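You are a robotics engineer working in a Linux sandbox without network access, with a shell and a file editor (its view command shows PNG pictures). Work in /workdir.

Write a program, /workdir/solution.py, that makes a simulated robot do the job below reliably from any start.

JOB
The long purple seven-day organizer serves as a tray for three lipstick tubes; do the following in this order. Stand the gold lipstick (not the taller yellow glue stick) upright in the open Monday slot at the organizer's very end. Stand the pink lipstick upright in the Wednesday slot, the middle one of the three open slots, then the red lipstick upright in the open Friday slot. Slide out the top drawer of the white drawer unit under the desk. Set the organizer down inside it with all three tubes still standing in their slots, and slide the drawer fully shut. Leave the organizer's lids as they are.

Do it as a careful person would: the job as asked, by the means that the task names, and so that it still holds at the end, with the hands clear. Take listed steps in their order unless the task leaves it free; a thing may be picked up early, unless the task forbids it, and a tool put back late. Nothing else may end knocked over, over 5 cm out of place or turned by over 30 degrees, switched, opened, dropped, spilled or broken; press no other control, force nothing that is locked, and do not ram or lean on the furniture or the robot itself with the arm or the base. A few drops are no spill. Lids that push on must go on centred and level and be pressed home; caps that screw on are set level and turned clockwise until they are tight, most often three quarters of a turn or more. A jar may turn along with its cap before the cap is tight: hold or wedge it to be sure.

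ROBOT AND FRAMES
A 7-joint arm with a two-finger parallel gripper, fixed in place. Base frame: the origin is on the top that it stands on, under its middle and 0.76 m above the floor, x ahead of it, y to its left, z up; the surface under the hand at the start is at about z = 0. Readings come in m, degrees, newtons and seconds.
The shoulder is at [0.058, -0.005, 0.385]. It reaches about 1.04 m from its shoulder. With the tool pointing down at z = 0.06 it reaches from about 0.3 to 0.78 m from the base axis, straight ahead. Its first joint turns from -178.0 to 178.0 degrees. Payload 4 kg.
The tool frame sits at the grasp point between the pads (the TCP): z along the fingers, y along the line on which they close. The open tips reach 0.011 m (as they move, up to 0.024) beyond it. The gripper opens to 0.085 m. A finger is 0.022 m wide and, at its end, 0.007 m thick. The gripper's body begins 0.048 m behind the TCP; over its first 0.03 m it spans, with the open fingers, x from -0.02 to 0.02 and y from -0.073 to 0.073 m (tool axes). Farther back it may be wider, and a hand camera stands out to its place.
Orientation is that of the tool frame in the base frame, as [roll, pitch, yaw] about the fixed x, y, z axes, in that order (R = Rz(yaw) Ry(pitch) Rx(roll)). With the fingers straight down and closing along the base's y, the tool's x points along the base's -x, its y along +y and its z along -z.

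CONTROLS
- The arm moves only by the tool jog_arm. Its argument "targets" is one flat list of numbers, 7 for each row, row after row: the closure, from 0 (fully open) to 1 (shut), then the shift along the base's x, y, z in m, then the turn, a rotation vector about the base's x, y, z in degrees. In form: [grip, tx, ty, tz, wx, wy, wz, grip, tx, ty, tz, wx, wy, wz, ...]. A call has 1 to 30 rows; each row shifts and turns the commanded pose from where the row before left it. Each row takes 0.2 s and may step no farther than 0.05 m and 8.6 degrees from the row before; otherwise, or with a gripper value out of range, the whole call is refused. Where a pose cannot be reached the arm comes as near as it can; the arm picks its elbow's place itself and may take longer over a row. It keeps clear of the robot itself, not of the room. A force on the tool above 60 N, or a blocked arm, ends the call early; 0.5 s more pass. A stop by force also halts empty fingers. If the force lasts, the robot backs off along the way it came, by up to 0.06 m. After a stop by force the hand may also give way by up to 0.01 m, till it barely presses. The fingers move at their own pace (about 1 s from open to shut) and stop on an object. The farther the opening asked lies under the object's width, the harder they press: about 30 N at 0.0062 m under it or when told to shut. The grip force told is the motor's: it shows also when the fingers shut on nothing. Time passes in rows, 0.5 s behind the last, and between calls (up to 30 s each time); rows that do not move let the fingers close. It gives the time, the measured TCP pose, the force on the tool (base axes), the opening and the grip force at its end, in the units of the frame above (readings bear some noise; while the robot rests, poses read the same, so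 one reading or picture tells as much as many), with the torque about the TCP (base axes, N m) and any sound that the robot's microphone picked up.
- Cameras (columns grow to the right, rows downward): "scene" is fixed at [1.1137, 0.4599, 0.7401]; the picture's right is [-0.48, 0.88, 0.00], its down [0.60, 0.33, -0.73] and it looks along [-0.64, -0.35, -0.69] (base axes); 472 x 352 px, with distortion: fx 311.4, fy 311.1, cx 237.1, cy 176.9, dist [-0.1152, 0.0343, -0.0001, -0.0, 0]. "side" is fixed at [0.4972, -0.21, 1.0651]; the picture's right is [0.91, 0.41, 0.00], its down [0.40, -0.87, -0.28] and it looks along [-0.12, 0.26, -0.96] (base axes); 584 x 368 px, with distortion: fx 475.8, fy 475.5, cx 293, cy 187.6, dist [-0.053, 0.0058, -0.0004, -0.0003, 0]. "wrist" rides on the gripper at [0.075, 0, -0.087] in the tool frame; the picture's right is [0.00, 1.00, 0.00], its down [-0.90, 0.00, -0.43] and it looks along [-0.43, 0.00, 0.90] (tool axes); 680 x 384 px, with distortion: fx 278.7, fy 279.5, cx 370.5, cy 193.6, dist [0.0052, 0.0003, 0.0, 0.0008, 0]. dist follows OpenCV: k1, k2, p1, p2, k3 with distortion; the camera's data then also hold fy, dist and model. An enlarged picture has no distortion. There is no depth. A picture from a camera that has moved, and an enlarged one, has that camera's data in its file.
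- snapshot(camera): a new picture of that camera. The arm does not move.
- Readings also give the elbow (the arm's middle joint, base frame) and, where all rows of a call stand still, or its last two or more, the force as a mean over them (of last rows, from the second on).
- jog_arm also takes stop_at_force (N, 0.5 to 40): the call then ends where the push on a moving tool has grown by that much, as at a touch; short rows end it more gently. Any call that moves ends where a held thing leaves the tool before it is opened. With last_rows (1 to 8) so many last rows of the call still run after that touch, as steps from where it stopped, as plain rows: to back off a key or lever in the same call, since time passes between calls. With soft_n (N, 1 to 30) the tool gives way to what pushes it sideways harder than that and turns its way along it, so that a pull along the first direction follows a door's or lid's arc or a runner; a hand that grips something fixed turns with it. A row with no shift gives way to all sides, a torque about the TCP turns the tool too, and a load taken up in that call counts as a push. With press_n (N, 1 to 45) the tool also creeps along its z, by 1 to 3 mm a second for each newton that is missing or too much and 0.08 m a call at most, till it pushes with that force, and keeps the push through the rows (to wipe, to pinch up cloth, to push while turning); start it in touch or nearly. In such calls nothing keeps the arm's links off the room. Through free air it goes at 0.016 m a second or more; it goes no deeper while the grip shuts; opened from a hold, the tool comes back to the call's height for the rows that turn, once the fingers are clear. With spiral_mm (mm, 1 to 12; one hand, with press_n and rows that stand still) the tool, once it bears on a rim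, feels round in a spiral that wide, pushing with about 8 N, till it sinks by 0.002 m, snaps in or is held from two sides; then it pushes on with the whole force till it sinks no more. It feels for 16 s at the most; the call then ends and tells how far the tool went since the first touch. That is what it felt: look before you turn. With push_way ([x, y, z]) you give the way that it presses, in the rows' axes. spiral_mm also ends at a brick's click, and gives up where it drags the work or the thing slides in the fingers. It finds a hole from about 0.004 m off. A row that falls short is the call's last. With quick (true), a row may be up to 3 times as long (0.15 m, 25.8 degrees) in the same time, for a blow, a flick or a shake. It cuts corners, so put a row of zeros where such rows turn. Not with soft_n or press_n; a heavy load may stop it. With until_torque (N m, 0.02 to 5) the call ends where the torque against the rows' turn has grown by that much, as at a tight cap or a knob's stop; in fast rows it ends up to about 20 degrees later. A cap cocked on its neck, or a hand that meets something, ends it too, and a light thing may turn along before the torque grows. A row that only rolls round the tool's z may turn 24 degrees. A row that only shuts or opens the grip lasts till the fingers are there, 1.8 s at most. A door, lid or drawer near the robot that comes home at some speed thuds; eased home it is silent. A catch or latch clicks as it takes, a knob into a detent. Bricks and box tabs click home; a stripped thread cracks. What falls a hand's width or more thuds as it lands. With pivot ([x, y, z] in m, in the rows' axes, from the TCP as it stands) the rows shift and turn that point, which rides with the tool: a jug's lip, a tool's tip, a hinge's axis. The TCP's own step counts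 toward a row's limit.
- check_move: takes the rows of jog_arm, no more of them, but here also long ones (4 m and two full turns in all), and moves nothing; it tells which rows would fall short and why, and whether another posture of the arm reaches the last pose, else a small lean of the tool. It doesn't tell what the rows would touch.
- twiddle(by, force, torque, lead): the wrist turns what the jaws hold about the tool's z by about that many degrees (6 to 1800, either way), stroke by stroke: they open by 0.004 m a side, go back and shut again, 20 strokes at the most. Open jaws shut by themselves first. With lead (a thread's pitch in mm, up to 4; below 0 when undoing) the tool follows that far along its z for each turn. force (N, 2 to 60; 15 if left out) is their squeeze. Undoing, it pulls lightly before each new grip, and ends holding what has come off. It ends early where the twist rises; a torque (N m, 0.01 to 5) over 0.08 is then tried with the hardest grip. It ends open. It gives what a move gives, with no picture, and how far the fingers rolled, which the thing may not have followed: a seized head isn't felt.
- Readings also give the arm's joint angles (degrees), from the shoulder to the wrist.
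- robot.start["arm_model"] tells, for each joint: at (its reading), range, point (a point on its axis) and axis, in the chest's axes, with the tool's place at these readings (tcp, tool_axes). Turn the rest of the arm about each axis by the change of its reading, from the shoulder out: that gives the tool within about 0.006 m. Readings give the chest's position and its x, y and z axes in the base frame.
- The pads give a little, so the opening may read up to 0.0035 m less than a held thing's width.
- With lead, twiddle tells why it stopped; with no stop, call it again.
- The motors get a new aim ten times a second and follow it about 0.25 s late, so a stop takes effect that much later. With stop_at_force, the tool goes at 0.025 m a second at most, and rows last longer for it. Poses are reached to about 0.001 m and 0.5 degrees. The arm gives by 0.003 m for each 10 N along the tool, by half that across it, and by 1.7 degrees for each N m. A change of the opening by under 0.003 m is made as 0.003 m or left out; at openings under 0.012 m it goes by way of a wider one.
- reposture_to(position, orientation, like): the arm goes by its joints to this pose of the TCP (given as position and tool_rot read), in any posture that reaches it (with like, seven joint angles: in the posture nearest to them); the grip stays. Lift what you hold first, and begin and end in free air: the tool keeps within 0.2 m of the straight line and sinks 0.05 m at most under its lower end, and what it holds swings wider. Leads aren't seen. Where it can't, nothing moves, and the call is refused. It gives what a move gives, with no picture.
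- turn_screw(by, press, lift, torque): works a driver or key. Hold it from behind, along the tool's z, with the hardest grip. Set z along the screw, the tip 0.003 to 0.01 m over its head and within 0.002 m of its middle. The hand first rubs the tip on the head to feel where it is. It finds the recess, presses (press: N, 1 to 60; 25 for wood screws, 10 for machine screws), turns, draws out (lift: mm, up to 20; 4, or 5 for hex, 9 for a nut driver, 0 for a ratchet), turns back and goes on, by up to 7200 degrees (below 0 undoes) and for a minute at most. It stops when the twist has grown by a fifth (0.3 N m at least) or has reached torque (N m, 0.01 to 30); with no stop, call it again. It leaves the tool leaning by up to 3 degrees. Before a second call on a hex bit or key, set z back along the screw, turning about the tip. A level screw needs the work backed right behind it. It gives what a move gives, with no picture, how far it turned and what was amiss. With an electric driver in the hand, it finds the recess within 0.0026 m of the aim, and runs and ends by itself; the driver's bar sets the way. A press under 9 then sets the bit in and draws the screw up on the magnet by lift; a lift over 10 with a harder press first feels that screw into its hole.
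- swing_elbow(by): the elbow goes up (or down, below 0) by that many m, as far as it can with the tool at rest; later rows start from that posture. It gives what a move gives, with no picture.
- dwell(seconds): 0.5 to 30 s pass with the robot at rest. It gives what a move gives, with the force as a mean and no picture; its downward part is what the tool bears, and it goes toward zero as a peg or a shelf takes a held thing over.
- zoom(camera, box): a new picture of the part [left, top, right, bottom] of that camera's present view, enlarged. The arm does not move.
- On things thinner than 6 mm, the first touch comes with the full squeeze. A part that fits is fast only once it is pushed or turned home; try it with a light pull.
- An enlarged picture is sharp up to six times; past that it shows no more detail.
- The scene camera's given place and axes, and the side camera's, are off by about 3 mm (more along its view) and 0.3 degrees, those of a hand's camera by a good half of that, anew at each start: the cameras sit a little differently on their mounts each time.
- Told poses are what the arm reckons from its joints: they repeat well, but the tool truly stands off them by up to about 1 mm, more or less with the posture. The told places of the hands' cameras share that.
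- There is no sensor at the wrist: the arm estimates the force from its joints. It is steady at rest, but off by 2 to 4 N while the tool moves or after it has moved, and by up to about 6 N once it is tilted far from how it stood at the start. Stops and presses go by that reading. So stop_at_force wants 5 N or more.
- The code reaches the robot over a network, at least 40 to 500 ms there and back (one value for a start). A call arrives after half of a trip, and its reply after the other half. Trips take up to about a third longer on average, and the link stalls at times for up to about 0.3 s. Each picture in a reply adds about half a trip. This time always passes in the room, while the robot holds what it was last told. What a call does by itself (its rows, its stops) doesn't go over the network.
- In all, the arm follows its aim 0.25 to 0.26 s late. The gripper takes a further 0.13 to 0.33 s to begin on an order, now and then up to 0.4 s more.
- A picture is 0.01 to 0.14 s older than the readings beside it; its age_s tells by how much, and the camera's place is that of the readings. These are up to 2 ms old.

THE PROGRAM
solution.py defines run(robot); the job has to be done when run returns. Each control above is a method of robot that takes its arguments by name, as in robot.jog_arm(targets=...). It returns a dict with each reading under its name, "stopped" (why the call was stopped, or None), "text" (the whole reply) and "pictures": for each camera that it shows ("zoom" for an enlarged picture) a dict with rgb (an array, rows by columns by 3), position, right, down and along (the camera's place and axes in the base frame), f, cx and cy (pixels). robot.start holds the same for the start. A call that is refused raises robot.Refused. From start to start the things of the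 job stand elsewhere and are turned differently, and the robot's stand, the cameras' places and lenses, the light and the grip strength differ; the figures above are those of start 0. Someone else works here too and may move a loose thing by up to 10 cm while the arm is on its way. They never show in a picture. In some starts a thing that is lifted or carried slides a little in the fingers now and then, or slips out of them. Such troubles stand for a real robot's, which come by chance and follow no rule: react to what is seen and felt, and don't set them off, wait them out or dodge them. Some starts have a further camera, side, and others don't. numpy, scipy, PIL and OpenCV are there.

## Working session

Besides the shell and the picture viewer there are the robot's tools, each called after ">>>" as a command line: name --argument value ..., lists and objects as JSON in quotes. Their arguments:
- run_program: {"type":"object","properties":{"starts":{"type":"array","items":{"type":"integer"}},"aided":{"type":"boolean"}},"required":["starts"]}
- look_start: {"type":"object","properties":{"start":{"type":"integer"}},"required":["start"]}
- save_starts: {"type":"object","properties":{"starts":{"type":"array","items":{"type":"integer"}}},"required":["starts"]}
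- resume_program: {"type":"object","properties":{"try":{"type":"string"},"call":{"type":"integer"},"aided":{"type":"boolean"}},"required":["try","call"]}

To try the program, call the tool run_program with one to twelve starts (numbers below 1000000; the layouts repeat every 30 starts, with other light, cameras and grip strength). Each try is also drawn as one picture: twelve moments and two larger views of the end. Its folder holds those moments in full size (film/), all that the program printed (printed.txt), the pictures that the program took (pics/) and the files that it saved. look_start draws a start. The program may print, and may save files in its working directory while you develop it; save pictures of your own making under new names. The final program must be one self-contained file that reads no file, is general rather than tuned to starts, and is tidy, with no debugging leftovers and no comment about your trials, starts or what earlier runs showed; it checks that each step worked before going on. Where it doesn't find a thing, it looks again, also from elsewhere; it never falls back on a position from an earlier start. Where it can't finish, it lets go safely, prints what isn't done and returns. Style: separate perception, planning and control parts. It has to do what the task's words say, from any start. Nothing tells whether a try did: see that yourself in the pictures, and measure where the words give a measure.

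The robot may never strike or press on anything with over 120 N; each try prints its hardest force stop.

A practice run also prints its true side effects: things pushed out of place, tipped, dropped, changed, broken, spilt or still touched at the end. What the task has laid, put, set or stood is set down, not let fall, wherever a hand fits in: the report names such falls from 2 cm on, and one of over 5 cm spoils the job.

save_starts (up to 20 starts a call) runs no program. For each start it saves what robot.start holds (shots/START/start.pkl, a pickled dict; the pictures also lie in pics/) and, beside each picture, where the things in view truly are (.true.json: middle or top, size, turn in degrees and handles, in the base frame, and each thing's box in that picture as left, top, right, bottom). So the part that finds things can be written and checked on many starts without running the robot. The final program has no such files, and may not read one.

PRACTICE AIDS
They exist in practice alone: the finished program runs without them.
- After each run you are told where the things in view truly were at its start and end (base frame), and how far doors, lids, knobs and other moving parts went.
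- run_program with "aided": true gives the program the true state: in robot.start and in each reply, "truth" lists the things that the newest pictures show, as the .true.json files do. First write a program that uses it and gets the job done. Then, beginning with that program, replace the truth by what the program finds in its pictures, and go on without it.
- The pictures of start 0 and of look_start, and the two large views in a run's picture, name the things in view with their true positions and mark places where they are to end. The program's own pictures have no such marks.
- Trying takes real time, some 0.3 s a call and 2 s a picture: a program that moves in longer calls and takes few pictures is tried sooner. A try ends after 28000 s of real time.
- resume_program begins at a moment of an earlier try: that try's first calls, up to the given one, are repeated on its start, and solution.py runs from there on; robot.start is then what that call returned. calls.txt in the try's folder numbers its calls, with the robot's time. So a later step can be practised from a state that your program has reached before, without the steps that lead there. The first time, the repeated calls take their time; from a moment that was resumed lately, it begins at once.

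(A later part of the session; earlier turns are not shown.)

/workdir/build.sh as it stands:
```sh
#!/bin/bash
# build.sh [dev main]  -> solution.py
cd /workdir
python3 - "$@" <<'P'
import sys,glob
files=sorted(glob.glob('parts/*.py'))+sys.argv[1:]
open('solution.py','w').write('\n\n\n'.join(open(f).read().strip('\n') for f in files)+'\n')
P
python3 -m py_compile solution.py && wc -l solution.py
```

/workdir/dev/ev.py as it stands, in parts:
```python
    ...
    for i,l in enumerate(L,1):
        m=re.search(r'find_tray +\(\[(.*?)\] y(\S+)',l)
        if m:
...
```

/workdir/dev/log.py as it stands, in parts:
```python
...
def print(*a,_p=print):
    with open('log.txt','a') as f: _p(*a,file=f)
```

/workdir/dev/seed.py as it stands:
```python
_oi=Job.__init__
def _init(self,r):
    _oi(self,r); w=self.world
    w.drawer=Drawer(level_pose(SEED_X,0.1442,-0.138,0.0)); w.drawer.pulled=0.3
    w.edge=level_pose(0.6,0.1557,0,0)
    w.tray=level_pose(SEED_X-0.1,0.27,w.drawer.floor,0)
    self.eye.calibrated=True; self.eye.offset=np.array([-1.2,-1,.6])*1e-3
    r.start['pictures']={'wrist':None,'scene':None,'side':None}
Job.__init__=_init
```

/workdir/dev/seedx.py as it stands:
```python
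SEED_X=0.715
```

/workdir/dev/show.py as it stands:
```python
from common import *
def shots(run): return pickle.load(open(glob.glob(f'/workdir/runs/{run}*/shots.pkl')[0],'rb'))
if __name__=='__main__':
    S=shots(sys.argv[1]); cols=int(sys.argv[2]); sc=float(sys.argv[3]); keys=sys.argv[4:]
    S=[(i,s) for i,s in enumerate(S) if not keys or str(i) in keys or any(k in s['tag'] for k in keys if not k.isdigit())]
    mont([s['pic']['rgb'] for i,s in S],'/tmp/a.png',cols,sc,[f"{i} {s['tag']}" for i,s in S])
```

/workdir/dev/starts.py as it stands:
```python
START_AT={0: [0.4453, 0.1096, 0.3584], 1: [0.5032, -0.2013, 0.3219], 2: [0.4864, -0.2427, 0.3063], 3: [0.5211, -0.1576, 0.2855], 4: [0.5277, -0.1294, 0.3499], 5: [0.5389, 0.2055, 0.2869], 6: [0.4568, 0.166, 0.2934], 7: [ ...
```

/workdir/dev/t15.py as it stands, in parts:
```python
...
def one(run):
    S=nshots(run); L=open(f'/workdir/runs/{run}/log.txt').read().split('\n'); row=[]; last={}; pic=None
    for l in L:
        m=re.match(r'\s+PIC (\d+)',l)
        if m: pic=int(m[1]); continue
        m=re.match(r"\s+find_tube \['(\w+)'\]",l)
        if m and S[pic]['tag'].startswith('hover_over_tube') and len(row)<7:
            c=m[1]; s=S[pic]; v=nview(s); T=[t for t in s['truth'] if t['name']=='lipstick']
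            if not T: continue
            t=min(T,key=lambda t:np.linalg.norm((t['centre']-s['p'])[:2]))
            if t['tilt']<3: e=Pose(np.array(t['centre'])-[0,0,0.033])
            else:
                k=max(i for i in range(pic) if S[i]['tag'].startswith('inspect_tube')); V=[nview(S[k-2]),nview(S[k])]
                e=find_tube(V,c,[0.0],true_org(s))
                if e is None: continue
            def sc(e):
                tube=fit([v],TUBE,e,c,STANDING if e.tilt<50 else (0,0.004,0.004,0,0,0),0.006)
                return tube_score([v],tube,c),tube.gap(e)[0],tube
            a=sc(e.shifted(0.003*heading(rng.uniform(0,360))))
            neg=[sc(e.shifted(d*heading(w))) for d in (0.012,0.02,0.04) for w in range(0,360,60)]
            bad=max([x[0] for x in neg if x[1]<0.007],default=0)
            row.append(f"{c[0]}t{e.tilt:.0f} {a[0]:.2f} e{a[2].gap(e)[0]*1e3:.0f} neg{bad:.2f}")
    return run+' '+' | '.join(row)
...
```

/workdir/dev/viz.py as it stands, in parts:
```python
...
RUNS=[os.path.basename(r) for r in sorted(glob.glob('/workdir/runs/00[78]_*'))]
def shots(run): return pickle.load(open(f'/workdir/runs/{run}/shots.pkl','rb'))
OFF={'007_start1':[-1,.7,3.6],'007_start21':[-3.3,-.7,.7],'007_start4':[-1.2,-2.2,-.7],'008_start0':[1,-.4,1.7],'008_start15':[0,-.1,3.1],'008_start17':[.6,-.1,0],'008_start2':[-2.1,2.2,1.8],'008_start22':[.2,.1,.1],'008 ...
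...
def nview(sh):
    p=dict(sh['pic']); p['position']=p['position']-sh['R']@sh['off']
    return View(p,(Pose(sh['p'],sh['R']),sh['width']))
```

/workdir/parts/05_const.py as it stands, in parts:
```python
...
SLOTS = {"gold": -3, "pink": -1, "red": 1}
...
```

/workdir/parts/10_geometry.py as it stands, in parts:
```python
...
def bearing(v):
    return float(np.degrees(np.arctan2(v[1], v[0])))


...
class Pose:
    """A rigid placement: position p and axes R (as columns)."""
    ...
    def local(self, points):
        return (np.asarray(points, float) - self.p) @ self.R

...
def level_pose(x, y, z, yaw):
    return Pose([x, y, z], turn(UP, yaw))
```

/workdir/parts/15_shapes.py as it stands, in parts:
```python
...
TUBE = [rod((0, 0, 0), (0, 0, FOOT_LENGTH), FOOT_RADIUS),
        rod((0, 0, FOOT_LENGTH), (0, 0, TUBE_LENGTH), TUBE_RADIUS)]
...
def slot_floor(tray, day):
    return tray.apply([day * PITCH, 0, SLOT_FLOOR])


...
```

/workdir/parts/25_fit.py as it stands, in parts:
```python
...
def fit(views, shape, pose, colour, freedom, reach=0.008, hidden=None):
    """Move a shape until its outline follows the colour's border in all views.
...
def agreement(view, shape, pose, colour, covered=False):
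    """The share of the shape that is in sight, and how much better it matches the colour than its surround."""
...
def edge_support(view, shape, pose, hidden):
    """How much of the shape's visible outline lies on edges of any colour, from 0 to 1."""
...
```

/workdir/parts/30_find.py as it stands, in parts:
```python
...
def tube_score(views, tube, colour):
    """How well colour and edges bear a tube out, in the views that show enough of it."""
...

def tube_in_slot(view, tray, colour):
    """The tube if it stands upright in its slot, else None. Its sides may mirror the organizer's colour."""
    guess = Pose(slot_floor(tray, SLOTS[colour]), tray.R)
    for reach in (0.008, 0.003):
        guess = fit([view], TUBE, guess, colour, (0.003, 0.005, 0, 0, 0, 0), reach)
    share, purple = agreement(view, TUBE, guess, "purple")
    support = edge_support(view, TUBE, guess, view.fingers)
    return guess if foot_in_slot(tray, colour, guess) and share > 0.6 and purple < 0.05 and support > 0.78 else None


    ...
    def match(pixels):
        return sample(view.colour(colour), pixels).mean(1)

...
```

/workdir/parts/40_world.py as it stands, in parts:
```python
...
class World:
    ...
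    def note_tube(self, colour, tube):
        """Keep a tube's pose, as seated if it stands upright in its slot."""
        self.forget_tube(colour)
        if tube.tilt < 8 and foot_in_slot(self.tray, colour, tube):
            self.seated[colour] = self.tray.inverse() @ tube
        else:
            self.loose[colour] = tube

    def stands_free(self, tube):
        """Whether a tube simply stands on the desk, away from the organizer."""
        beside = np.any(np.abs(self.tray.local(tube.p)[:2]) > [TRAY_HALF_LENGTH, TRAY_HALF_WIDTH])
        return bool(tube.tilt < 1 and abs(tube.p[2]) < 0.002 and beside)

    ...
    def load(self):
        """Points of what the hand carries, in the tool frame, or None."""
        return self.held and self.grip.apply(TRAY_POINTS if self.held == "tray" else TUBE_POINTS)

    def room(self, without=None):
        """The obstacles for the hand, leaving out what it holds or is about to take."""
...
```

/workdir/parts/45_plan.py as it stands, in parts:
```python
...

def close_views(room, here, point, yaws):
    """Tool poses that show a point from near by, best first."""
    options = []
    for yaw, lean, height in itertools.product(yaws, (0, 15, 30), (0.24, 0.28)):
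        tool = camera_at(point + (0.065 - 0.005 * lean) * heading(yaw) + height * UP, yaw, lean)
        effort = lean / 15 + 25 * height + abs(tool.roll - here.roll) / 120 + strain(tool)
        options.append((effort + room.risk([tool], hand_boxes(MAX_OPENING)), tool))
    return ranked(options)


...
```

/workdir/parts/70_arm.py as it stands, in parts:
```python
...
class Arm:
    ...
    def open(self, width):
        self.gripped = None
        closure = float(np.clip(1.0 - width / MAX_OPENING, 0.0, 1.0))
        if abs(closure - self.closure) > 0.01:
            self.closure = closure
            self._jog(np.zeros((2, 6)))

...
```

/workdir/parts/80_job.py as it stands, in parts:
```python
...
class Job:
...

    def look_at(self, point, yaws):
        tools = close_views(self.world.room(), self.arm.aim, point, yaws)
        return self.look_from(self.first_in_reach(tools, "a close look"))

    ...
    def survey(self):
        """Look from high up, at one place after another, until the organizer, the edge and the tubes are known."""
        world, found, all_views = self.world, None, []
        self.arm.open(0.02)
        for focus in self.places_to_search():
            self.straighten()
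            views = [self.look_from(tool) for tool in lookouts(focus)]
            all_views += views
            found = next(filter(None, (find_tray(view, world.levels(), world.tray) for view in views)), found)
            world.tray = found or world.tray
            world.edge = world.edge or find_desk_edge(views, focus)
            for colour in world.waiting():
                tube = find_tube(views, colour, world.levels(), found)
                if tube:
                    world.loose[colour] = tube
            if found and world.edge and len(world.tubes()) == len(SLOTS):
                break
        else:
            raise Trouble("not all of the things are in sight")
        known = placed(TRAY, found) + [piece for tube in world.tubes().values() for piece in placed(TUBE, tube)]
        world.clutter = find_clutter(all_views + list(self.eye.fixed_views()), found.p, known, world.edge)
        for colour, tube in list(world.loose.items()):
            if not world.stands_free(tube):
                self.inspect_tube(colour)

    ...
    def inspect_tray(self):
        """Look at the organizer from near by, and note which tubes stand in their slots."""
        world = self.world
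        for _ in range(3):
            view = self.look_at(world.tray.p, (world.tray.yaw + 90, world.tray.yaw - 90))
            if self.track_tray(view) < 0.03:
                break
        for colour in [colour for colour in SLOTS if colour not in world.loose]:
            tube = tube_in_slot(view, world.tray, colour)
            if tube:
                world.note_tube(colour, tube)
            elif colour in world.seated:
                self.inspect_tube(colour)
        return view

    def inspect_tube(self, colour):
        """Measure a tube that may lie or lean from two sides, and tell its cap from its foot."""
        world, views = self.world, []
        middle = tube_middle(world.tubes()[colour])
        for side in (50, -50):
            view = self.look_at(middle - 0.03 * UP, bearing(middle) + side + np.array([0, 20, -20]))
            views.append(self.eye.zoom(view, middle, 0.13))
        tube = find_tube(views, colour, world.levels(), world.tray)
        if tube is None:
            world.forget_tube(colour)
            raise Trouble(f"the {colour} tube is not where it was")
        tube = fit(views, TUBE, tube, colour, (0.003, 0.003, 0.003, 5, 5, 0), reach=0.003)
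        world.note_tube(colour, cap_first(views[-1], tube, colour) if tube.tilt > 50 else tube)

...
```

View /tmp/a.png

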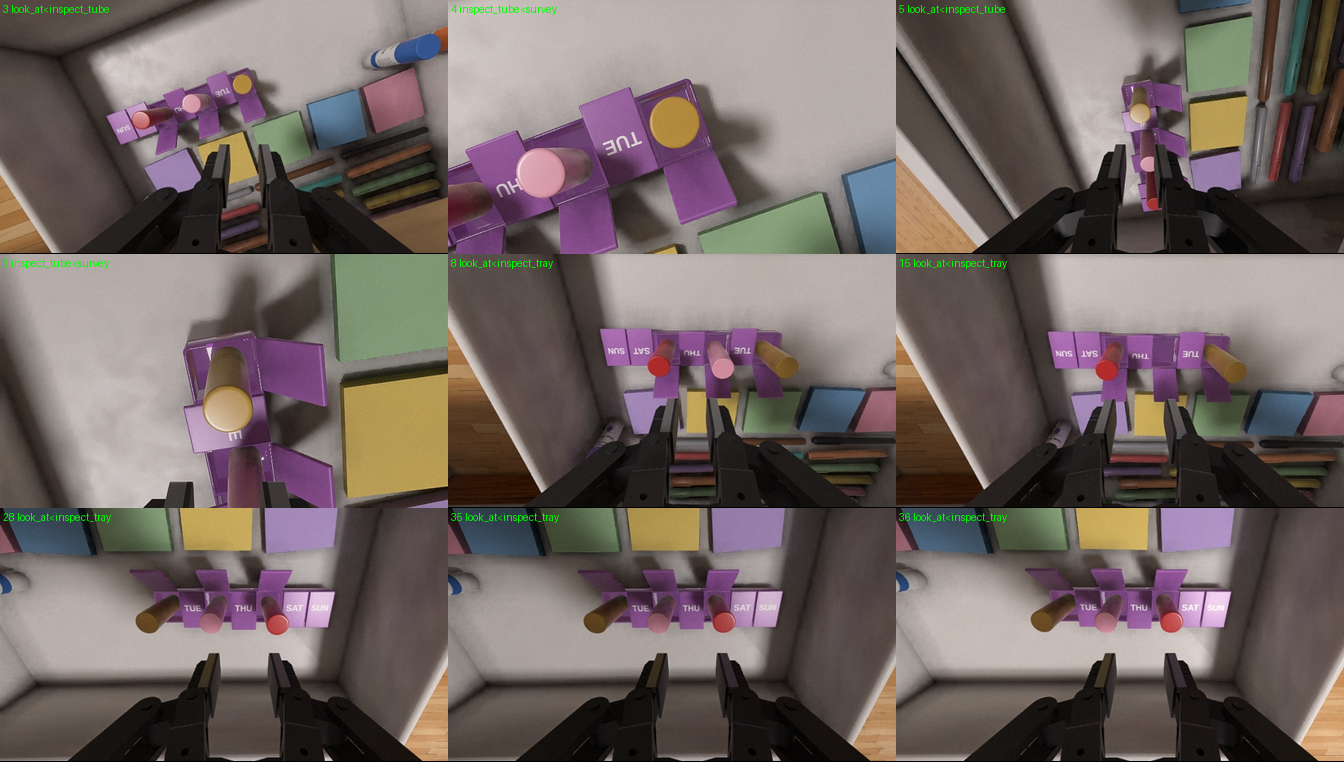

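```bash
cd /workdir/dev && cat > t20.py <<'E'
from viz import *
import re
rows=[]
for r in sorted(glob.glob('/workdir/runs/0[12][0236789]_*/shots.pkl')):
    run=r.split('/')[-2]
    try: L=open(r.replace('shots.pkl','log.txt')).read().split('\n')
    except Exception: continue
    if not any('tube_in_slot' in l for l in L): continue
    S=pickle.load(open(r,'rb')); k=None
    for l in L:
        m=re.match(r' +PIC (\d+)',l)
        if m: k=int(m.group(1))
        m=re.search(r'find_tray +\(\[(.*?)\] y(\S+)',l)
        if m: tray=level_pose(*(np.array(eval(m.group(1)))*1e-3),float(m.group(2)))
        m=re.search(r"tube_in_slot \['(\w+)'\] (\S+)",l)
        if m:
            s=S[k]
            if 'png' in s['pic']: s['pic']['rgb']=cv2.imdecode(s['pic'].pop('png'),1)
            v=nview(s); c=m.group(1)
            g=Pose(slot_floor(tray,SLOTS[c]),tray.R)
            for reach in (0.008,0.003): g=fit([v],TUBE,g,c,(0.003,0.005,0,0,0,0),reach)
            share,purple=agreement(v,TUBE,g,'purple'); sup=edge_support(v,TUBE,g,v.fingers)
            rows.append((run,k,c,m.group(2)!='None',round(share,2),round(float(purple),2),round(sup,2),round(tube_score([v],g,c),2),(tray.local(g.p)[:2]*1e3-[SLOTS[c]*31,0]).round(1).tolist()))
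ok=[r for r in rows if r[3]]; print(len(ok),len(rows))
for key,name in ((lambda r:r[6],'support'),(lambda r:-r[5],'purple'),(lambda r:r[4],'share'),(lambda r:r[7],'score')):
    print(name); [print('  ',r) for r in sorted(ok,key=key)[:5]]
print('rejected'); [print('  ',r) for r in rows if not r[3]]
E
python3 t20.py | cut -c1-120 | head -70
```

```text
358 385
support
   ('019_start3', 43, 'red', True, 0.0, 0.0, 0.0, 0.0, [-0.0, -0.0])
   ('020_start7451', 36, 'pink', True, np.float64(1.0), -0.55, 0.82, np.float32(0.9), [2.8, 0.3])
   ('020_start8562', 35, 'pink', True, np.float64(1.0), -0.48, 0.85, np.float32(0.93), [1.0, -0.4])
   ('018_start2', 65, 'pink', True, np.float64(1.0), -0.45, 0.88, np.float32(0.93), [1.4, -0.7])
   ('012_start6', 22, 'pink', True, np.float64(1.0), -0.31, 0.89, np.float32(0.57), [-0.9, -0.7])
purple
   ('019_start3', 43, 'red', True, 0.0, 0.0, 0.0, 0.0, [-0.0, -0.0])
   ('016_start38', 31, 'pink', True, np.float64(1.0), -0.22, 0.98, np.float32(0.71), [0.0, 0.3])
   ('016_start38', 25, 'pink', True, np.float64(1.0), -0.23, 0.99, np.float32(0.72), [-0.1, 0.3])
   ('016_start38', 18, 'pink', True, np.float64(1.0), -0.24, 0.98, np.float32(0.7), [-0.2, 0.3])
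   ('020_start3066', 25, 'pink', True, np.float64(1.0), -0.24, 0.92, np.float32(0.65), [-0.0, 1.0])
share
   ('019_start3', 43, 'red', True, 0.0, 0.0, 0.0, 0.0, [-0.0, -0.0])
   ('019_start3', 43, 'pink', True, np.float64(0.38), -0.88, 0.98, 0.0, [2.5, -2.8])
   ('012_start1', 10, 'gold', True, np.float64(1.0), -0.38, 0.99, np.float32(0.7), [0.9, 1.1])
   ('012_start1', 16, 'gold', True, np.float64(1.0), -0.38, 0.99, np.float32(0.69), [0.8, 1.2])
   ('012_start1', 16, 'pink', True, np.float64(1.0), -0.59, 1.0, np.float32(0.98), [0.1, -0.0])
score
   ('019_start3', 43, 'pink', True, np.float64(0.38), -0.88, 0.98, 0.0, [2.5, -2.8])
   ('019_start3', 43, 'red', True, 0.0, 0.0, 0.0, 0.0, [-0.0, -0.0])
   ('016_start38', 31, 'gold', True, np.float64(1.0), -0.29, 1.0, np.float32(0.41), [0.9, 0.2])
   ('016_start38', 18, 'gold', True, np.float64(1.0), -0.3, 1.0, np.float32(0.42), [0.6, 0.5])
   ('016_start38', 25, 'gold', True, np.float64(1.0), -0.3, 1.0, np.float32(0.42), [0.5, 0.2])
rejected
   ('012_start1', 22, 'red', False, np.float64(1.0), 0.11, 0.61, 0.0, [-6.4, 6.0])
   ('012_start1', 23, 'red', False, np.float64(1.0), 0.11, 0.57, 0.0, [-6.7, 5.8])
   ('012_start1', 42, 'red', False, np.float64(1.0), 0.12, 0.6, 0.0, [-6.8, 6.0])
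   ('012_start1', 61, 'red', False, np.float64(1.0), 0.11, 0.57, 0.0, [-6.5, 5.9])
   ('012_start1', 80, 'red', False, np.float64(1.0), 0.11, 0.51, 0.0, [-6.0, 5.1])
   ('012_start1', 99, 'red', False, np.float64(1.0), 0.11, 0.53, 0.0, [-6.1, 5.9])
   ('012_start1', 118, 'red', False, np.float64(1.0), 0.13, 0.63, 0.0, [-6.5, 6.3])
   ('012_start1', 137, 'red', False, np.float64(1.0), 0.15, 0.58, 0.0, [-6.8, 7.8])
   ('012_start1', 156, 'red', False, np.float64(1.0), 0.15, 0.56, 0.0, [-7.0, 7.6])
   ('012_start1', 175, 'red', False, np.float64(1.0), 0.1, 0.53, 0.0, [-6.4, 5.0])
   ('012_start1', 194, 'red', False, np.float64(1.0), 0.09, 0.48, 0.0, [-6.4, 3.8])
   ('018_start0', 6, 'gold', False, np.float64(1.0), 0.02, 0.31, np.float32(0.13), [-0.1, 0.2])
   ('018_start0', 106, 'gold', False, np.float64(1.0), 0.02, 0.3, np.float32(0.12), [-0.3, 0.7])
   ('018_start1', 13, 'pink', False, np.float64(1.0), 0.06, 0.49, 0.0, [5.3, 3.6])
   ('018_start1', 23, 'pink', False, np.float64(1.0), 0.05, 0.44, 0.0, [5.6, 2.9])
   ('018_start2', 20, 'red', False, np.float64(1.0), 0.09, 0.51, 0.0, [-6.9, 5.9])
   ('018_start4', 6, 'gold', False, np.float64(1.0), 0.01, 0.37, np.float32(0.14), [-0.9, -1.1])
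   ('018_start4', 20, 'gold', False, np.float64(1.0), -0.25, 0.62, np.float32(0.39), [-1.5, 1.9])
   ('018_start4', 20, 'pink', False, np.float64(1.0), -0.25, 0.52, np.float32(0.38), [7.5, -2.9])
   ('018_start4', 48, 'gold', False, np.float64(1.0), -0.25, 0.62, np.float32(0.38), [-1.0, 1.9])
   ('018_start4', 57, 'gold', False, np.float64(1.0), -0.24, 0.64, np.float32(0.38), [-0.8, 1.2])
   ('018_start4', 66, 'gold', False, np.float64(1.0), -0.24, 0.62, np.float32(0.39), [-1.2, 1.9])
   ('018_start9', 6, 'gold', False, np.float64(1.0), 0.01, 0.36, np.float32(0.09), [0.1, -4.2])
   ('019_start0', 6, 'gold', False, np.float64(1.0), 0.02, 0.31, np.float32(0.12), [-0.1, 0.2])
   ('019_start10', 20, 'red', False, np.float64(1.0), 0.19, 0.55, 0.0, [-5.3, 6.2])
   ('019_start3', 39, 'gold', False, np.float64(1.0), -0.15, 0.34, np.float32(0.18), [-0.7, -6.0])
   ('019_start5', 6, 'gold', False, np.float64(1.0), 0.03, 0.45, np.float32(0.18), [-0.4, -1.1])
```

```bash
cd /workdir && python3 - <<'E'
def sub(f,a,b):
    s=open(f).read(); assert s.count(a)==1,(f,a,s.count(a)); open(f,'w').write(s.replace(a,b))
sub('parts/30_find.py','support > 0.78','support > 0.72')
sub('parts/45_plan.py','def close_views(room, here, point, yaws):\n    """Tool poses that show a point from near by, best first."""','def close_views(room, here, point, yaws, leans):\n    """Tool poses that show a point from near by, best first. With a lean of 15 the camera is right over it."""')
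sub('parts/45_plan.py','itertools.product(yaws, (0, 15, 30), (0.24, 0.28))','itertools.product(yaws, leans, (0.24, 0.28))')
sub('parts/80_job.py','''    def look_at(self, point, yaws):
        tools = close_views(self.world.room(), self.arm.aim, point, yaws)''','''    def look_at(self, point, yaws, leans=(0, 15, 30)):
        tools = close_views(self.world.room(), self.arm.aim, point, yaws, leans)''')
sub('parts/80_job.py','bearing(middle) + side + np.array([0, 20, -20]))','bearing(middle) + side + np.array([0, 20, -20]), (0, 30))')
sub('parts/80_job.py','''            if not world.stands_free(tube):
                self.inspect_tube(colour)''','''            world.note_tube(colour, tube)
            if colour in world.loose and not world.stands_free(tube):
                self.inspect_tube(colour)''')
E
./build.sh dev/seedx.py dev/seed.py dev/wrap.py
```

```text
1762 solution.py
```

>>> resume_program --try "008_start8" --call 109 --aided true

```text
start 8: the program ran to its end; ended at 287 s after 68 calls; force stops 0; side effects: none; picture: runs/024_start8/film.png
truly, at the start (base frame, m): lipstick middle [0.44, -0.05, 0.033], turned 0.0 degrees; pill organizer Monday cell top [0.519, 0.097, 0.004], turned -82.0 degrees; lipstick middle [0.6, -0.06, 0.033], turned 0.0 degrees; pill organizer Wednesday cell top [0.528, 0.036, 0.004], turned -82.0 degrees; lipstick middle [0.42, 0.04, 0.033], turned 0.0 degrees; pill organizer Friday cell top [0.538, -0.026, 0.004], turned -82.0 degrees; desk top drawer middle [0.715, -0.13, -0.171], slid to 0.0 (shut 0.0, open 0.447); pill organizer middle [0.533, 0.005, 0.01], turned -82.0 degrees; lipstick cap middle [0.42, 0.04, 0.052], turned 0.0 degrees
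truly, at the end (base frame, m): desk top drawer middle [0.715, -0.13, -0.171], slid to 0.0 (shut 0.0, open 0.447); pill organizer middle [0.62, -0.047, -0.196], turned 180.0 degrees; lipstick cap middle [0.587, -0.047, -0.151], turned 179.0 degrees; eraser middle [0.82, 0.01, 0.006], turned -150.0 degrees; crumpled paper middle [0.869, 0.076, 0.023], turned 40.0 degrees; lipstick cap middle [0.65, -0.05, -0.151], turned 180.0 degrees; pill organizer saturday lid middle [0.558, -0.044, -0.184], turned to -0.0 degrees (shut 0.0, open 125.0); pill organizer thursday lid middle [0.62, -0.044, -0.182], turned to 5.1 degrees (shut 0.0, open 125.0); pill organizer sunday lid middle [0.527, -0.044, -0.184], turned to -0.0 degrees (shut 0.0, open 125.0); lipstick cap middle [0.712, -0.05, -0.151], turned 179.0 degrees; pill organizer tuesday lid middle [0.682, -0.045, -0.184], turned to -0.0 degrees (shut 0.0, open 125.0); pill organizer friday lid middle [0.588, -0.081, -0.167], turned to 124.3 degrees (shut 0.0, open 125.0); pill organizer wednesday lid middle [0.65, -0.081, -0.167], turned to 125.0 degrees (shut 0.0, open 125.0); blank coaster middle [0.67, -0.14, 0.003], turned 0.0 degrees; pill organizer monday lid middle [0.712, -0.082, -0.167], turned to 125.0 degrees (shut 0.0, open 125.0); seal embosser lever middle [0.53, -0.168, 0.046], turned to -0.0 degrees (shut 0.0, open 7.0)
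truly, parts that move: desk top drawer slides from 0 (shut) to 447 (open) mm: 0 at the start, 0 to 309.7 on the way, 0 at the end; pill organizer friday lid turns from 0 (shut) to 125 (open) degrees: 124.3 at the start, 124.3 to 124.3 on the way, 124.3 at the end; pill organizer wednesday lid turns from 0 (shut) to 125 (open) degrees: 125 at the start, 125 to 125 on the way, 125 at the end; pill organizer thursday lid turns from 0 (shut) to 125 (open) degrees: 14.4 at the start, 3.5 to 14.4 on the way, 5.1 at the end; pill organizer monday lid turns from 0 (shut) to 125 (open) degrees: 125 at the start, 125 to 125 on the way, 125 at the end; pill organizer saturday lid turns from 0 (shut) to 125 (open) degrees: -0 at the start, -0 to -0 on the way, -0 at the end; seal embosser lever turns from 0 (shut) to 7 (open) degrees: -0 at the start, -0 to -0 on the way, -0 at the end; badge press lever turns from 0 (shut) to 21 (open) degrees: -0 at the start, -0 to -0 on the way, -0 at the end
The job is done.
```

```bash
cd /workdir && grep -n -E "lid_angle|^[0-9]+ tray_is_in_order|find_tube|tube_in_slot|find_tray" runs/024_start8/log.txt | cut -c1-200; grep -o "thursday lid=.*" runs/024_start8/log.txt | uniq -c
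```

```text
12:    find_tray  ([618.3, 261.3, -204.2] y180.0 t0.0) 0.5s
13:    find_tube ['gold'] None 1.3s
14:    find_tube ['pink'] ([647.1, 260.2, -200.2] y0.0 t0.0) 1.0s
15:    find_tube ['red'] ([584.6, 262.1, -200.2] y0.0 t0.0) 0.7s
26:    find_tray  ([618.1, 261.1, -203.4] y179.8 t0.0) 0.4s
27:    find_tube ['gold'] ([710.0, 260.0, -206.0] y0.0 t0.0) 1.1s
28:    find_tube ['pink'] ([647.9, 260.3, -206.0] y0.0 t0.0) 0.9s
29:    find_tube ['red'] ([585.6, 262.4, -206.0] y0.0 t0.0) 0.7s
34:    find_tray  ([618.4, 264.0, -206.1] y-179.8 t0.0) 1.7s
35:    tube_in_slot ['gold'] ([710.2, 262.3, -202.1] y-179.8 t0.0) 0.0s
36:    tube_in_slot ['pink'] ([648.6, 261.8, -202.1] y-179.8 t0.0) 0.0s
37:    tube_in_slot ['red'] ([586.4, 264.1, -202.1] y-179.8 t0.0) 0.0s
38:    lid_angle  17.5000 0.0s
39:204 tray_is_in_order 2 [0.6183, 0.2511, -0.0498] [180, 0, 90] F [-2, 0, -1] w 0.0667 0 [20, 75, -10, 64, 15, 41, 56] 
40:207 tray_is_in_order 14 [0.6182, 0.2356, -0.0493] [-180, 0, 0] F [-1, 1, 2] w 0.0667 0 [27, 74, 9, 66, -13, 40, -14] 
41:208 tray_is_in_order 3 [0.618, 0.2365, -0.0889] [-180, 0, 0] F [-1, 2, 1] w 0.0667 0 [27, 79, 8, 64, -13, 39, -15] 
42:212 tray_is_in_order 14 [0.6181, 0.2358, -0.124] [180, 0, 0] F [1, 0, 1] w 0.0667 0 [27, 83, 8, 61, -13, 37, -15] 
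43:214 tray_is_in_order 8 [0.6184, 0.2443, -0.1387] [180, 0, 0] F [-2, -1, 2] w 0.0667 0 [27, 85, 8, 58, -13, 37, -16] 
44:217 tray_is_in_order 13 [0.6198, 0.2469, -0.1657] [-180, 0, 0] F [-3, -1, 5] w 0.0681 2 [27, 89, 8, 54, -14, 38, -16] 
45:220 tray_is_in_order 11 [0.6184, 0.2444, -0.0898] [180, 0, 0] F [1, -1, -1] w 0.0667 0 [28, 79, 9, 62, -14, 40, -15] 
49:    find_tray  ([619.3, 264.1, -206.4] y-179.8 t0.0) 1.0s
50:    tube_in_slot ['gold'] ([711.0, 262.4, -202.4] y-179.8 t0.0) 0.0s
51:    tube_in_slot ['pink'] ([649.5, 262.0, -202.4] y-179.8 t0.0) 0.0s
52:    tube_in_slot ['red'] ([587.4, 264.3, -202.4] y-179.8 t0.0) 0.0s
53:    lid_angle  0.0000 0.0s
      1 thursday lid=14.4
      1 thursday lid=5.2
      2 thursday lid=5.1
```

```bash
cd /workdir && cat > dev/f1.py <<'E'
def STOP(c): return (('>take_tube',c,1) if c!='tray' else ('>open_drawer',c,1),'stop')
FAULTS={
 2:[(('travel<hover_over_slot','gold',1),'drop',0,15),STOP('pink')],
 6:[(('hover_over_slot','pink',1),'drop',90,25),STOP('tray')],
 11:[(('travel<hover_over_slot','red',3),'drop',180,15),STOP('tray')],
 12:[(('travel<set_tray_down','tray',1),'drop')],
 13:[(('travel<set_tray_down','tray',2),'drop')],
}
E
./build.sh dev/starts.py dev/f1.py dev/wrap.py dev/fault.py
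```

```text
1820 solution.py
```

>>> run_program --starts '[2,6,11,12,13]' --aided true

```text
start 2: the program ran to its end; ended at 164 s after 88 calls; force stops 0; side effects: none; picture: runs/025_start2/film.png
truly, at the start (base frame, m): lipstick middle [0.44, -0.05, 0.033], turned 0.0 degrees; pill organizer Monday cell top [0.502, 0.074, 0.004], turned 7.0 degrees; lipstick middle [0.6, -0.06, 0.033], turned 0.0 degrees; pill organizer Wednesday cell top [0.563, 0.082, 0.004], turned 7.0 degrees; lipstick middle [0.42, 0.04, 0.033], turned 0.0 degrees; pill organizer Friday cell top [0.625, 0.09, 0.004], turned 7.0 degrees; desk top drawer middle [0.715, -0.13, -0.171], slid to 0.0 (shut 0.0, open 0.447); pill organizer middle [0.594, 0.086, 0.01], turned 7.0 degrees; badge press lever middle [0.38, -0.207, 0.117], turned to -0.0 degrees (shut 0.0, open 21.0); seal embosser lever middle [0.53, -0.168, 0.046], turned to -0.0 degrees (shut 0.0, open 7.0); badge press middle [0.38, -0.25, 0.07], turned 180.0 degrees; seal embosser middle [0.53, -0.19, 0.02], turned 180.0 degrees; heat press start button middle [0.575, -0.338, 0.017], slid to -0.0 (shut 0.0, open 0.002); lipstick cap middle [0.44, -0.05, 0.052], turned 0.0 degrees; lipstick cap middle [0.6, -0.06, 0.052], turned 0.0 degrees; silver ring middle [0.42, -0.365, 0.004], turned -180.0 degrees
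truly, at the end (base frame, m): lipstick middle [0.504, 0.073, 0.037], turned -61.0 degrees; pill organizer Monday cell top [0.502, 0.074, 0.004], turned 7.0 degrees; lipstick middle [0.6, -0.06, 0.033], turned 0.0 degrees; pill organizer Wednesday cell top [0.563, 0.082, 0.004], turned 7.0 degrees; lipstick middle [0.42, 0.04, 0.033], turned 0.0 degrees; pill organizer Friday cell top [0.625, 0.09, 0.004], turned 7.0 degrees; desk top drawer middle [0.715, -0.13, -0.171], slid to 0.0 (shut 0.0, open 0.447); pill organizer middle [0.594, 0.086, 0.01], turned 7.0 degrees; pill organizer friday lid middle [0.62, 0.124, 0.039], turned to 125.0 degrees (shut 0.0, open 125.0); pill organizer wednesday lid middle [0.559, 0.116, 0.039], turned to 125.0 degrees (shut 0.0, open 125.0); pill organizer thursday lid middle [0.594, 0.083, 0.022], turned to -0.0 degrees (shut 0.0, open 125.0); lipstick cap middle [0.504, 0.073, 0.056], turned -61.0 degrees; pill organizer saturday lid middle [0.656, 0.091, 0.022], turned to -0.0 degrees (shut 0.0, open 125.0); pill organizer tuesday lid middle [0.533, 0.075, 0.022], turned to -0.0 degrees (shut 0.0, open 125.0); pill organizer monday lid middle [0.497, 0.108, 0.039], turned to 125.0 degrees (shut 0.0, open 125.0); pill organizer sunday lid middle [0.687, 0.095, 0.022], turned to -0.0 degrees (shut 0.0, open 125.0)
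truly, parts that move: desk top drawer slides from 0 (shut) to 447 (open) mm: 0 at the start, 0 to 0 on the way, 0 at the end; badge press lever turns from 0 (shut) to 21 (open) degrees: -0 at the start, -0 to -0 on the way, -0 at the end; seal embosser lever turns from 0 (shut) to 7 (open) degrees: -0 at the start, -0 to -0 on the way, -0 at the end; heat press start button slides from 0 (shut) to 2 (open) mm: -0 at the start, -0 to -0 on the way, -0 at the end; jewelry cleaner lid turns from 0 (shut) to 105 (open) degrees: -0 at the start, -0 to -0 on the way, -0 at the end; pill organizer monday lid turns from 0 (shut) to 125 (open) degrees: 125 at the start, 125 to 125 on the way, 125 at the end; pill organizer wednesday lid turns from 0 (shut) to 125 (open) degrees: 125 at the start, 125 to 125 on the way, 125 at the end; pill organizer friday lid turns from 0 (shut) to 125 (open) degrees: 125 at the start, 125 to 125 on the way, 125 at the end
FAULT (('travel<hover_over_slot', 'gold', 1), 'drop', 0, 15)
Trouble: the fingers have lost what they held
FAULT (('>take_tube', 'pink', 1), 'stop')
STOPPED

start 6: the program ran to its end; ended at 398 s after 274 calls; force stops 0; side effects: gold lipstick tipped; picture: runs/025_start6/film.png
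truly, at the start (base frame, m): lipstick middle [0.49, -0.05, 0.033], turned 0.0 degrees; pill organizer Monday cell top [0.763, 0.122, 0.004], turned -108.0 degrees; lipstick middle [0.65, -0.06, 0.033], turned 0.0 degrees; pill organizer Wednesday cell top [0.744, 0.063, 0.004], turned -108.0 degrees; lipstick middle [0.47, 0.04, 0.033], turned 0.0 degrees; pill organizer Friday cell top [0.726, 0.003, 0.004], turned -108.0 degrees; desk top drawer middle [0.765, -0.13, -0.171], slid to 0.0 (shut 0.0, open 0.447); pill organizer middle [0.735, 0.033, 0.01], turned -108.0 degrees; lipstick cap middle [0.47, 0.04, 0.052], turned 0.0 degrees; lipstick cap middle [0.49, -0.05, 0.052], turned 0.0 degrees; lipstick cap middle [0.65, -0.06, 0.052], turned 0.0 degrees; pill organizer tuesday lid middle [0.751, 0.093, 0.022], turned to -0.0 degrees (shut 0.0, open 125.0); pill organizer thursday lid middle [0.732, 0.034, 0.022], turned to -0.0 degrees (shut 0.0, open 125.0); badge press lever middle [0.43, -0.207, 0.117], turned to -0.0 degrees (shut 0.0, open 21.0); pill organizer saturday lid middle [0.713, -0.025, 0.022], turned to -0.0 degrees (shut 0.0, open 125.0); pill organizer wednesday lid middle [0.777, 0.052, 0.039], turned to 125.0 degrees (shut 0.0, open 125.0)
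truly, at the end (base frame, m): lipstick middle [0.792, 0.139, 0.035], turned 98.0 degrees; pill organizer Monday cell top [0.776, 0.138, 0.004], turned -110.0 degrees; lipstick middle [0.618, 0.057, 0.033], turned 79.0 degrees; pill organizer Wednesday cell top [0.754, 0.08, 0.004], turned -110.0 degrees; lipstick middle [0.47, 0.04, 0.033], turned 0.0 degrees; pill organizer Friday cell top [0.733, 0.021, 0.004], turned -110.0 degrees; desk top drawer middle [0.765, -0.13, -0.171], slid to 0.0 (shut 0.0, open 0.447); pill organizer middle [0.743, 0.051, 0.01], turned -110.0 degrees; pill organizer wednesday lid middle [0.786, 0.068, 0.039], turned to 125.0 degrees (shut 0.0, open 125.0); pill organizer friday lid middle [0.765, 0.01, 0.039], turned to 125.0 degrees (shut 0.0, open 125.0); pill organizer thursday lid middle [0.741, 0.052, 0.022], turned to -0.0 degrees (shut 0.0, open 125.0); pill organizer tuesday lid middle [0.762, 0.11, 0.022], turned to -0.0 degrees (shut 0.0, open 125.0); pill organizer saturday lid middle [0.719, -0.007, 0.022], turned to -0.0 degrees (shut 0.0, open 125.0); lipstick cap middle [0.804, 0.14, 0.05], turned 98.0 degrees; lipstick cap middle [0.618, 0.057, 0.052], turned 79.0 degrees; pill organizer monday lid middle [0.808, 0.126, 0.039], turned to 125.0 degrees (shut 0.0, open 125.0)
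truly, parts that move: desk top drawer slides from 0 (shut) to 447 (open) mm: 0 at the start, 0 to 0 on the way, 0 at the end; pill organizer tuesday lid turns from 0 (shut) to 125 (open) degrees: -0 at the start, -0 to -0 on the way, -0 at the end; pill organizer thursday lid turns from 0 (shut) to 125 (open) degrees: -0 at the start, -0 to -0 on the way, -0 at the end; badge press lever turns from 0 (shut) to 21 (open) degrees: -0 at the start, -0 to -0 on the way, -0 at the end; pill organizer saturday lid turns from 0 (shut) to 125 (open) degrees: -0 at the start, -0 to -0 on the way, -0 at the end; pill organizer wednesday lid turns from 0 (shut) to 125 (open) degrees: 125 at the start, 125 to 125 on the way, 125 at the end; pill organizer monday lid turns from 0 (shut) to 125 (open) degrees: 125 at the start, 125 to 125 on the way, 125 at the end; pill organizer friday lid turns from 0 (shut) to 125 (open) degrees: 125 at the start, 125 to 125 on the way, 125 at the end
FAULT (('hover_over_slot', 'pink', 1), 'drop', 90, 25)
Trouble: the fingers have lost what they held
Trouble: there is no clear way to the pink tube
Trouble: the fingers closed to 0.011 m instead of 0.022 m
Trouble: there is no clear way to the gold tube
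Trouble: there is no clear way to the gold tube
Trouble: there is no clear way to the gold tube
Trouble: there is no clear way to the gold tube
Trouble: there is no clear way to the gold tube
Trouble: there is no clear way to the gold tube
Trouble: there is no clear way to the gold tube
Trouble: there is no clear way to the gold tube
Not done: standing the gold tube in its slot, standing the pink tube in its slot, standing the red tube in its slot, putting the organizer in the drawer, shutting the drawer on it.
UNUSED [(('>open_drawer', 'tray', 1), 'stop')]

start 11: the program ran to its end; ended at 430 s after 256 calls; force stops 0; side effects: lipstick tipped; picture: runs/025_start11/film.png
truly, at the start (base frame, m): lipstick middle [0.44, -0.05, 0.033], turned 0.0 degrees; pill organizer Monday cell top [0.546, 0.04, 0.004], turned -15.0 degrees; lipstick middle [0.6, -0.06, 0.033], turned 0.0 degrees; pill organizer Wednesday cell top [0.606, 0.023, 0.004], turned -15.0 degrees; lipstick middle [0.42, 0.04, 0.033], turned 0.0 degrees; pill organizer Friday cell top [0.666, 0.007, 0.004], turned -15.0 degrees; desk top drawer middle [0.715, -0.13, -0.171], slid to 0.0 (shut 0.0, open 0.447); pill organizer middle [0.636, 0.015, 0.01], turned -15.0 degrees; lipstick cap middle [0.42, 0.04, 0.052], turned 0.0 degrees; pill organizer monday lid middle [0.555, 0.072, 0.039], turned to 125.0 degrees (shut 0.0, open 125.0); lipstick cap middle [0.44, -0.05, 0.052], turned 0.0 degrees; pill organizer wednesday lid middle [0.615, 0.056, 0.039], turned to 125.0 degrees (shut 0.0, open 125.0); pill organizer tuesday lid middle [0.575, 0.028, 0.022], turned to -0.0 degrees (shut 0.0, open 125.0); lipstick cap middle [0.6, -0.06, 0.052], turned 0.0 degrees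; pill organizer friday lid middle [0.675, 0.04, 0.039], turned to 125.0 degrees (shut 0.0, open 125.0); pill organizer thursday lid middle [0.635, 0.012, 0.022], turned to -0.0 degrees (shut 0.0, open 125.0)
truly, at the end (base frame, m): lipstick middle [0.546, 0.042, 0.037], turned 77.0 degrees; pill organizer Monday cell top [0.546, 0.04, 0.004], turned -15.0 degrees; lipstick middle [0.605, 0.021, 0.037], turned 69.0 degrees; pill organizer Wednesday cell top [0.606, 0.024, 0.004], turned -15.0 degrees; lipstick middle [0.654, 0.026, 0.035], turned 84.0 degrees; pill organizer Friday cell top [0.666, 0.007, 0.004], turned -15.0 degrees; desk top drawer middle [0.715, -0.13, -0.171], slid to 0.0 (shut 0.0, open 0.447); pill organizer middle [0.636, 0.016, 0.01], turned -15.0 degrees; lipstick cap middle [0.605, 0.021, 0.056], turned 69.0 degrees; lipstick cap middle [0.639, 0.035, 0.042], turned 84.0 degrees; pill organizer friday lid middle [0.675, 0.04, 0.039], turned to 125.0 degrees (shut 0.0, open 125.0); pill organizer wednesday lid middle [0.615, 0.056, 0.039], turned to 125.0 degrees (shut 0.0, open 125.0); pill organizer thursday lid middle [0.635, 0.013, 0.022], turned to -0.0 degrees (shut 0.0, open 125.0); lipstick cap middle [0.546, 0.042, 0.056], turned 77.0 degrees; pill organizer saturday lid middle [0.695, -0.004, 0.022], turned to -0.0 degrees (shut 0.0, open 125.0); pill organizer tuesday lid middle [0.575, 0.029, 0.022], turned to -0.0 degrees (shut 0.0, open 125.0)
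truly, parts that move: desk top drawer slides from 0 (shut) to 447 (open) mm: 0 at the start, 0 to 0 on the way, 0 at the end; pill organizer monday lid turns from 0 (shut) to 125 (open) degrees: 125 at the start, 125 to 125 on the way, 125 at the end; pill organizer wednesday lid turns from 0 (shut) to 125 (open) degrees: 125 at the start, 125 to 125 on the way, 125 at the end; pill organizer tuesday lid turns from 0 (shut) to 125 (open) degrees: -0 at the start, -0 to -0 on the way, -0 at the end; pill organizer friday lid turns from 0 (shut) to 125 (open) degrees: 125 at the start, 125 to 125 on the way, 125 at the end; pill organizer thursday lid turns from 0 (shut) to 125 (open) degrees: -0 at the start, -0 to -0 on the way, -0 at the end; badge press lever turns from 0 (shut) to 21 (open) degrees: -0 at the start, -0 to -0 on the way, -0 at the end; seal embosser lever turns from 0 (shut) to 7 (open) degrees: -0 at the start, -0 to -0 on the way, -0 at the end
FAULT (('travel<hover_over_slot', 'red', 3), 'drop', 180, 15)
Trouble: the fingers have lost what they held
Trouble: there is no clear way to the red tube
Trouble: there is no clear way to the red tube
Trouble: there is no clear way to the red tube
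Trouble: there is no clear way to the red tube
Trouble: there is no clear way to the red tube
Trouble: there is no clear way to the red tube
Trouble: there is no clear way to the red tube
Trouble: there is no clear way to the red tube
Trouble: there is no clear way to the red tube
Trouble: there is no clear way to the red tube
Not done: standing the red tube in its slot, putting the organizer in the drawer, shutting the drawer on it.
UNUSED [(('>open_drawer', 'tray', 1), 'stop')]

start 12: the program ran to its end; ended at 642 s after 322 calls; force stops 0; side effects: lipstick tipped; gold lipstick tipped; pill week was dropped, not set down; pill organizer was let fall 23 cm into its place; picture: runs/025_start12/film.png
truly, at the start (base frame, m): lipstick middle [0.39, -0.05, 0.033], turned 0.0 degrees; pill organizer Monday cell top [0.535, 0.102, 0.004], turned -28.0 degrees; lipstick middle [0.55, -0.06, 0.033], turned 0.0 degrees; pill organizer Wednesday cell top [0.59, 0.073, 0.004], turned -28.0 degrees; pill organizer Friday cell top [0.644, 0.045, 0.004], turned -28.0 degrees; desk top drawer middle [0.665, -0.13, -0.171], slid to 0.0 (shut 0.0, open 0.447); pill organizer middle [0.617, 0.059, 0.01], turned -28.0 degrees; lipstick cap middle [0.55, -0.06, 0.052], turned 0.0 degrees; lipstick cap middle [0.39, -0.05, 0.052], turned 0.0 degrees; seal embosser lever middle [0.48, -0.168, 0.046], turned to -0.0 degrees (shut 0.0, open 7.0); pill organizer thursday lid middle [0.616, 0.056, 0.022], turned to -0.0 degrees (shut 0.0, open 125.0); pill organizer wednesday lid middle [0.605, 0.104, 0.039], turned to 125.0 degrees (shut 0.0, open 125.0); pill organizer tuesday lid middle [0.561, 0.085, 0.022], turned to -0.0 degrees (shut 0.0, open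 125.0); pill organizer friday lid middle [0.66, 0.075, 0.039], turned to 125.0 degrees (shut 0.0, open 125.0); pill organizer monday lid middle [0.551, 0.132, 0.039], turned to 125.0 degrees (shut 0.0, open 125.0); lipstick cap middle [0.37, 0.04, 0.052], turned 0.0 degrees
truly, at the end (base frame, m): lipstick middle [0.468, 0.281, -0.171], turned 27.0 degrees; pill organizer Monday cell top [0.474, 0.265, -0.202], turned -1.0 degrees; lipstick middle [0.548, 0.276, -0.172], turned 93.0 degrees; pill organizer Wednesday cell top [0.536, 0.264, -0.202], turned -1.0 degrees; lipstick middle [0.597, 0.268, -0.169], turned 87.0 degrees; pill organizer Friday cell top [0.598, 0.263, -0.202], turned -1.0 degrees; desk top drawer middle [0.665, 0.169, -0.171], slid to 0.2994 (shut 0.0, open 0.447); pill organizer middle [0.567, 0.263, -0.196], turned -1.0 degrees; desk pedestal drawer1 top [0.665, 0.107, -0.206], turned 180.0 degrees; lipstick cap middle [0.597, 0.268, -0.151], turned 87.0 degrees; lipstick cap middle [0.558, 0.283, -0.158], turned 93.0 degrees; pill organizer wednesday lid middle [0.536, 0.297, -0.167], turned to 123.1 degrees (shut 0.0, open 125.0); pill organizer friday lid middle [0.598, 0.296, -0.167], turned to 123.1 degrees (shut 0.0, open 125.0); lipstick cap middle [0.464, 0.291, -0.156], turned 27.0 degrees; glue stick cap middle [0.445, 0.124, -0.13], turned 178.0 degrees; crumpled paper middle [0.819, 0.076, 0.023], turned 40.0 degrees
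truly, parts that move: desk top drawer slides from 0 (shut) to 447 (open) mm: 0 at the start, 0 to 299.4 on the way, 299.4 at the end; seal embosser lever turns from 0 (shut) to 7 (open) degrees: -0 at the start, -0 to -0 on the way, -0 at the end; pill organizer thursday lid turns from 0 (shut) to 125 (open) degrees: -0 at the start, -0 to -0 on the way, -0 at the end; pill organizer wednesday lid turns from 0 (shut) to 125 (open) degrees: 125 at the start, 123.1 to 125 on the way, 123.1 at the end; pill organizer tuesday lid turns from 0 (shut) to 125 (open) degrees: -0 at the start, -0 to -0 on the way, -0 at the end; pill organizer friday lid turns from 0 (shut) to 125 (open) degrees: 125 at the start, 123.1 to 125 on the way, 123.1 at the end; pill organizer monday lid turns from 0 (shut) to 125 (open) degrees: 125 at the start, 125 to 125 on the way, 125 at the end; badge press lever turns from 0 (shut) to 21 (open) degrees: -0 at the start, -0 to -0 on the way, -0 at the end
FAULT (('travel<set_tray_down', 'tray', 1), 'drop')
Trouble: the fingers have lost what they held
Trouble: there is no clear way to the gold tube
Trouble: there is no clear way to the gold tube
Trouble: there is no clear way to the gold tube
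Trouble: there is no clear way to the gold tube
Trouble: there is no clear way to the gold tube
Trouble: there is no clear way to the gold tube
Trouble: there is no clear way to the gold tube
Trouble: there is no clear way to the gold tube
Trouble: there is no clear way to the gold tube
Trouble: there is no clear way to the gold tube
Not done: standing the gold tube in its slot, standing the pink tube in its slot, shutting the drawer on it.

start 13: the program ran to its end; ended at 402 s after 228 calls; force stops 0; side effects: pill organizer was let fall 3 cm into its place; picture: runs/025_start13/film.png
truly, at the start (base frame, m): lipstick middle [0.44, -0.05, 0.033], turned 0.0 degrees; pill organizer Monday cell top [0.485, 0.031, 0.004], turned 2.0 degrees; lipstick middle [0.6, -0.06, 0.033], turned 0.0 degrees; pill organizer Wednesday cell top [0.547, 0.034, 0.004], turned 2.0 degrees; lipstick middle [0.42, 0.04, 0.033], turned 0.0 degrees; pill organizer Friday cell top [0.609, 0.036, 0.004], turned 2.0 degrees; desk top drawer middle [0.715, -0.13, -0.171], slid to 0.0 (shut 0.0, open 0.447); pill organizer middle [0.578, 0.035, 0.01], turned 2.0 degrees; lipstick cap middle [0.42, 0.04, 0.052], turned 0.0 degrees; pill organizer monday lid middle [0.484, 0.065, 0.039], turned to 125.0 degrees (shut 0.0, open 125.0); pill organizer wednesday lid middle [0.546, 0.068, 0.039], turned to 125.0 degrees (shut 0.0, open 125.0); lipstick cap middle [0.44, -0.05, 0.052], turned 0.0 degrees; pill organizer tuesday lid middle [0.516, 0.029, 0.022], turned to -0.0 degrees (shut 0.0, open 125.0); pill organizer friday lid middle [0.608, 0.07, 0.039], turned to 125.0 degrees (shut 0.0, open 125.0); pill organizer thursday lid middle [0.578, 0.032,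 0.022], turned to -0.0 degrees (shut 0.0, open 125.0); lipstick cap middle [0.6, -0.06, 0.052], turned 0.0 degrees
truly, at the end (base frame, m): desk top drawer middle [0.715, -0.13, -0.171], slid to 0.0 (shut 0.0, open 0.447); pill organizer middle [0.615, -0.034, -0.196], turned -1.0 degrees; pill organizer wednesday lid middle [0.585, 0.0, -0.167], turned to 124.8 degrees (shut 0.0, open 125.0); pill organizer monday lid middle [0.523, 0.002, -0.167], turned to 124.8 degrees (shut 0.0, open 125.0); pill organizer friday lid middle [0.647, -0.001, -0.167], turned to 124.8 degrees (shut 0.0, open 125.0); lipstick cap middle [0.584, -0.034, -0.151], turned -93.0 degrees; lipstick cap middle [0.521, -0.032, -0.151], turned 87.0 degrees; lipstick cap middle [0.646, -0.034, -0.151], turned 86.0 degrees; eraser middle [0.82, 0.01, 0.006], turned -150.0 degrees; crumpled paper middle [0.869, 0.076, 0.023], turned 40.0 degrees; pill organizer tuesday lid middle [0.553, -0.036, -0.184], turned to -0.0 degrees (shut 0.0, open 125.0); pill organizer thursday lid middle [0.615, -0.037, -0.184], turned to -0.0 degrees (shut 0.0, open 125.0); pill organizer saturday lid middle [0.677, -0.038, -0.184], turned to -0.0 degrees (shut 0.0, open 125.0); pill organizer sunday lid middle [0.708, -0.039, -0.184], turned to -0.0 degrees (shut 0.0, open 125.0); blank coaster middle [0.67, -0.14, 0.003], turned 0.0 degrees; seal embosser lever middle [0.53, -0.168, 0.046], turned to -0.0 degrees (shut 0.0, open 7.0)
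truly, parts that move: desk top drawer slides from 0 (shut) to 447 (open) mm: 0 at the start, 0 to 299.8 on the way, 0 at the end; pill organizer monday lid turns from 0 (shut) to 125 (open) degrees: 125 at the start, 124.8 to 125 on the way, 124.8 at the end; pill organizer wednesday lid turns from 0 (shut) to 125 (open) degrees: 125 at the start, 124.8 to 125 on the way, 124.8 at the end; pill organizer tuesday lid turns from 0 (shut) to 125 (open) degrees: -0 at the start, -0 to -0 on the way, -0 at the end; pill organizer friday lid turns from 0 (shut) to 125 (open) degrees: 125 at the start, 124.8 to 125 on the way, 124.8 at the end; pill organizer thursday lid turns from 0 (shut) to 125 (open) degrees: -0 at the start, -0 to -0 on the way, -0 at the end; badge press lever turns from 0 (shut) to 21 (open) degrees: -0 at the start, -0 to -0 on the way, -0 at the end; seal embosser lever turns from 0 (shut) to 7 (open) degrees: -0 at the start, -0 to -0 on the way, -0 at the end
FAULT (('travel<set_tray_down', 'tray', 2), 'drop')
Trouble: the fingers have lost what they held
The job is done.
```

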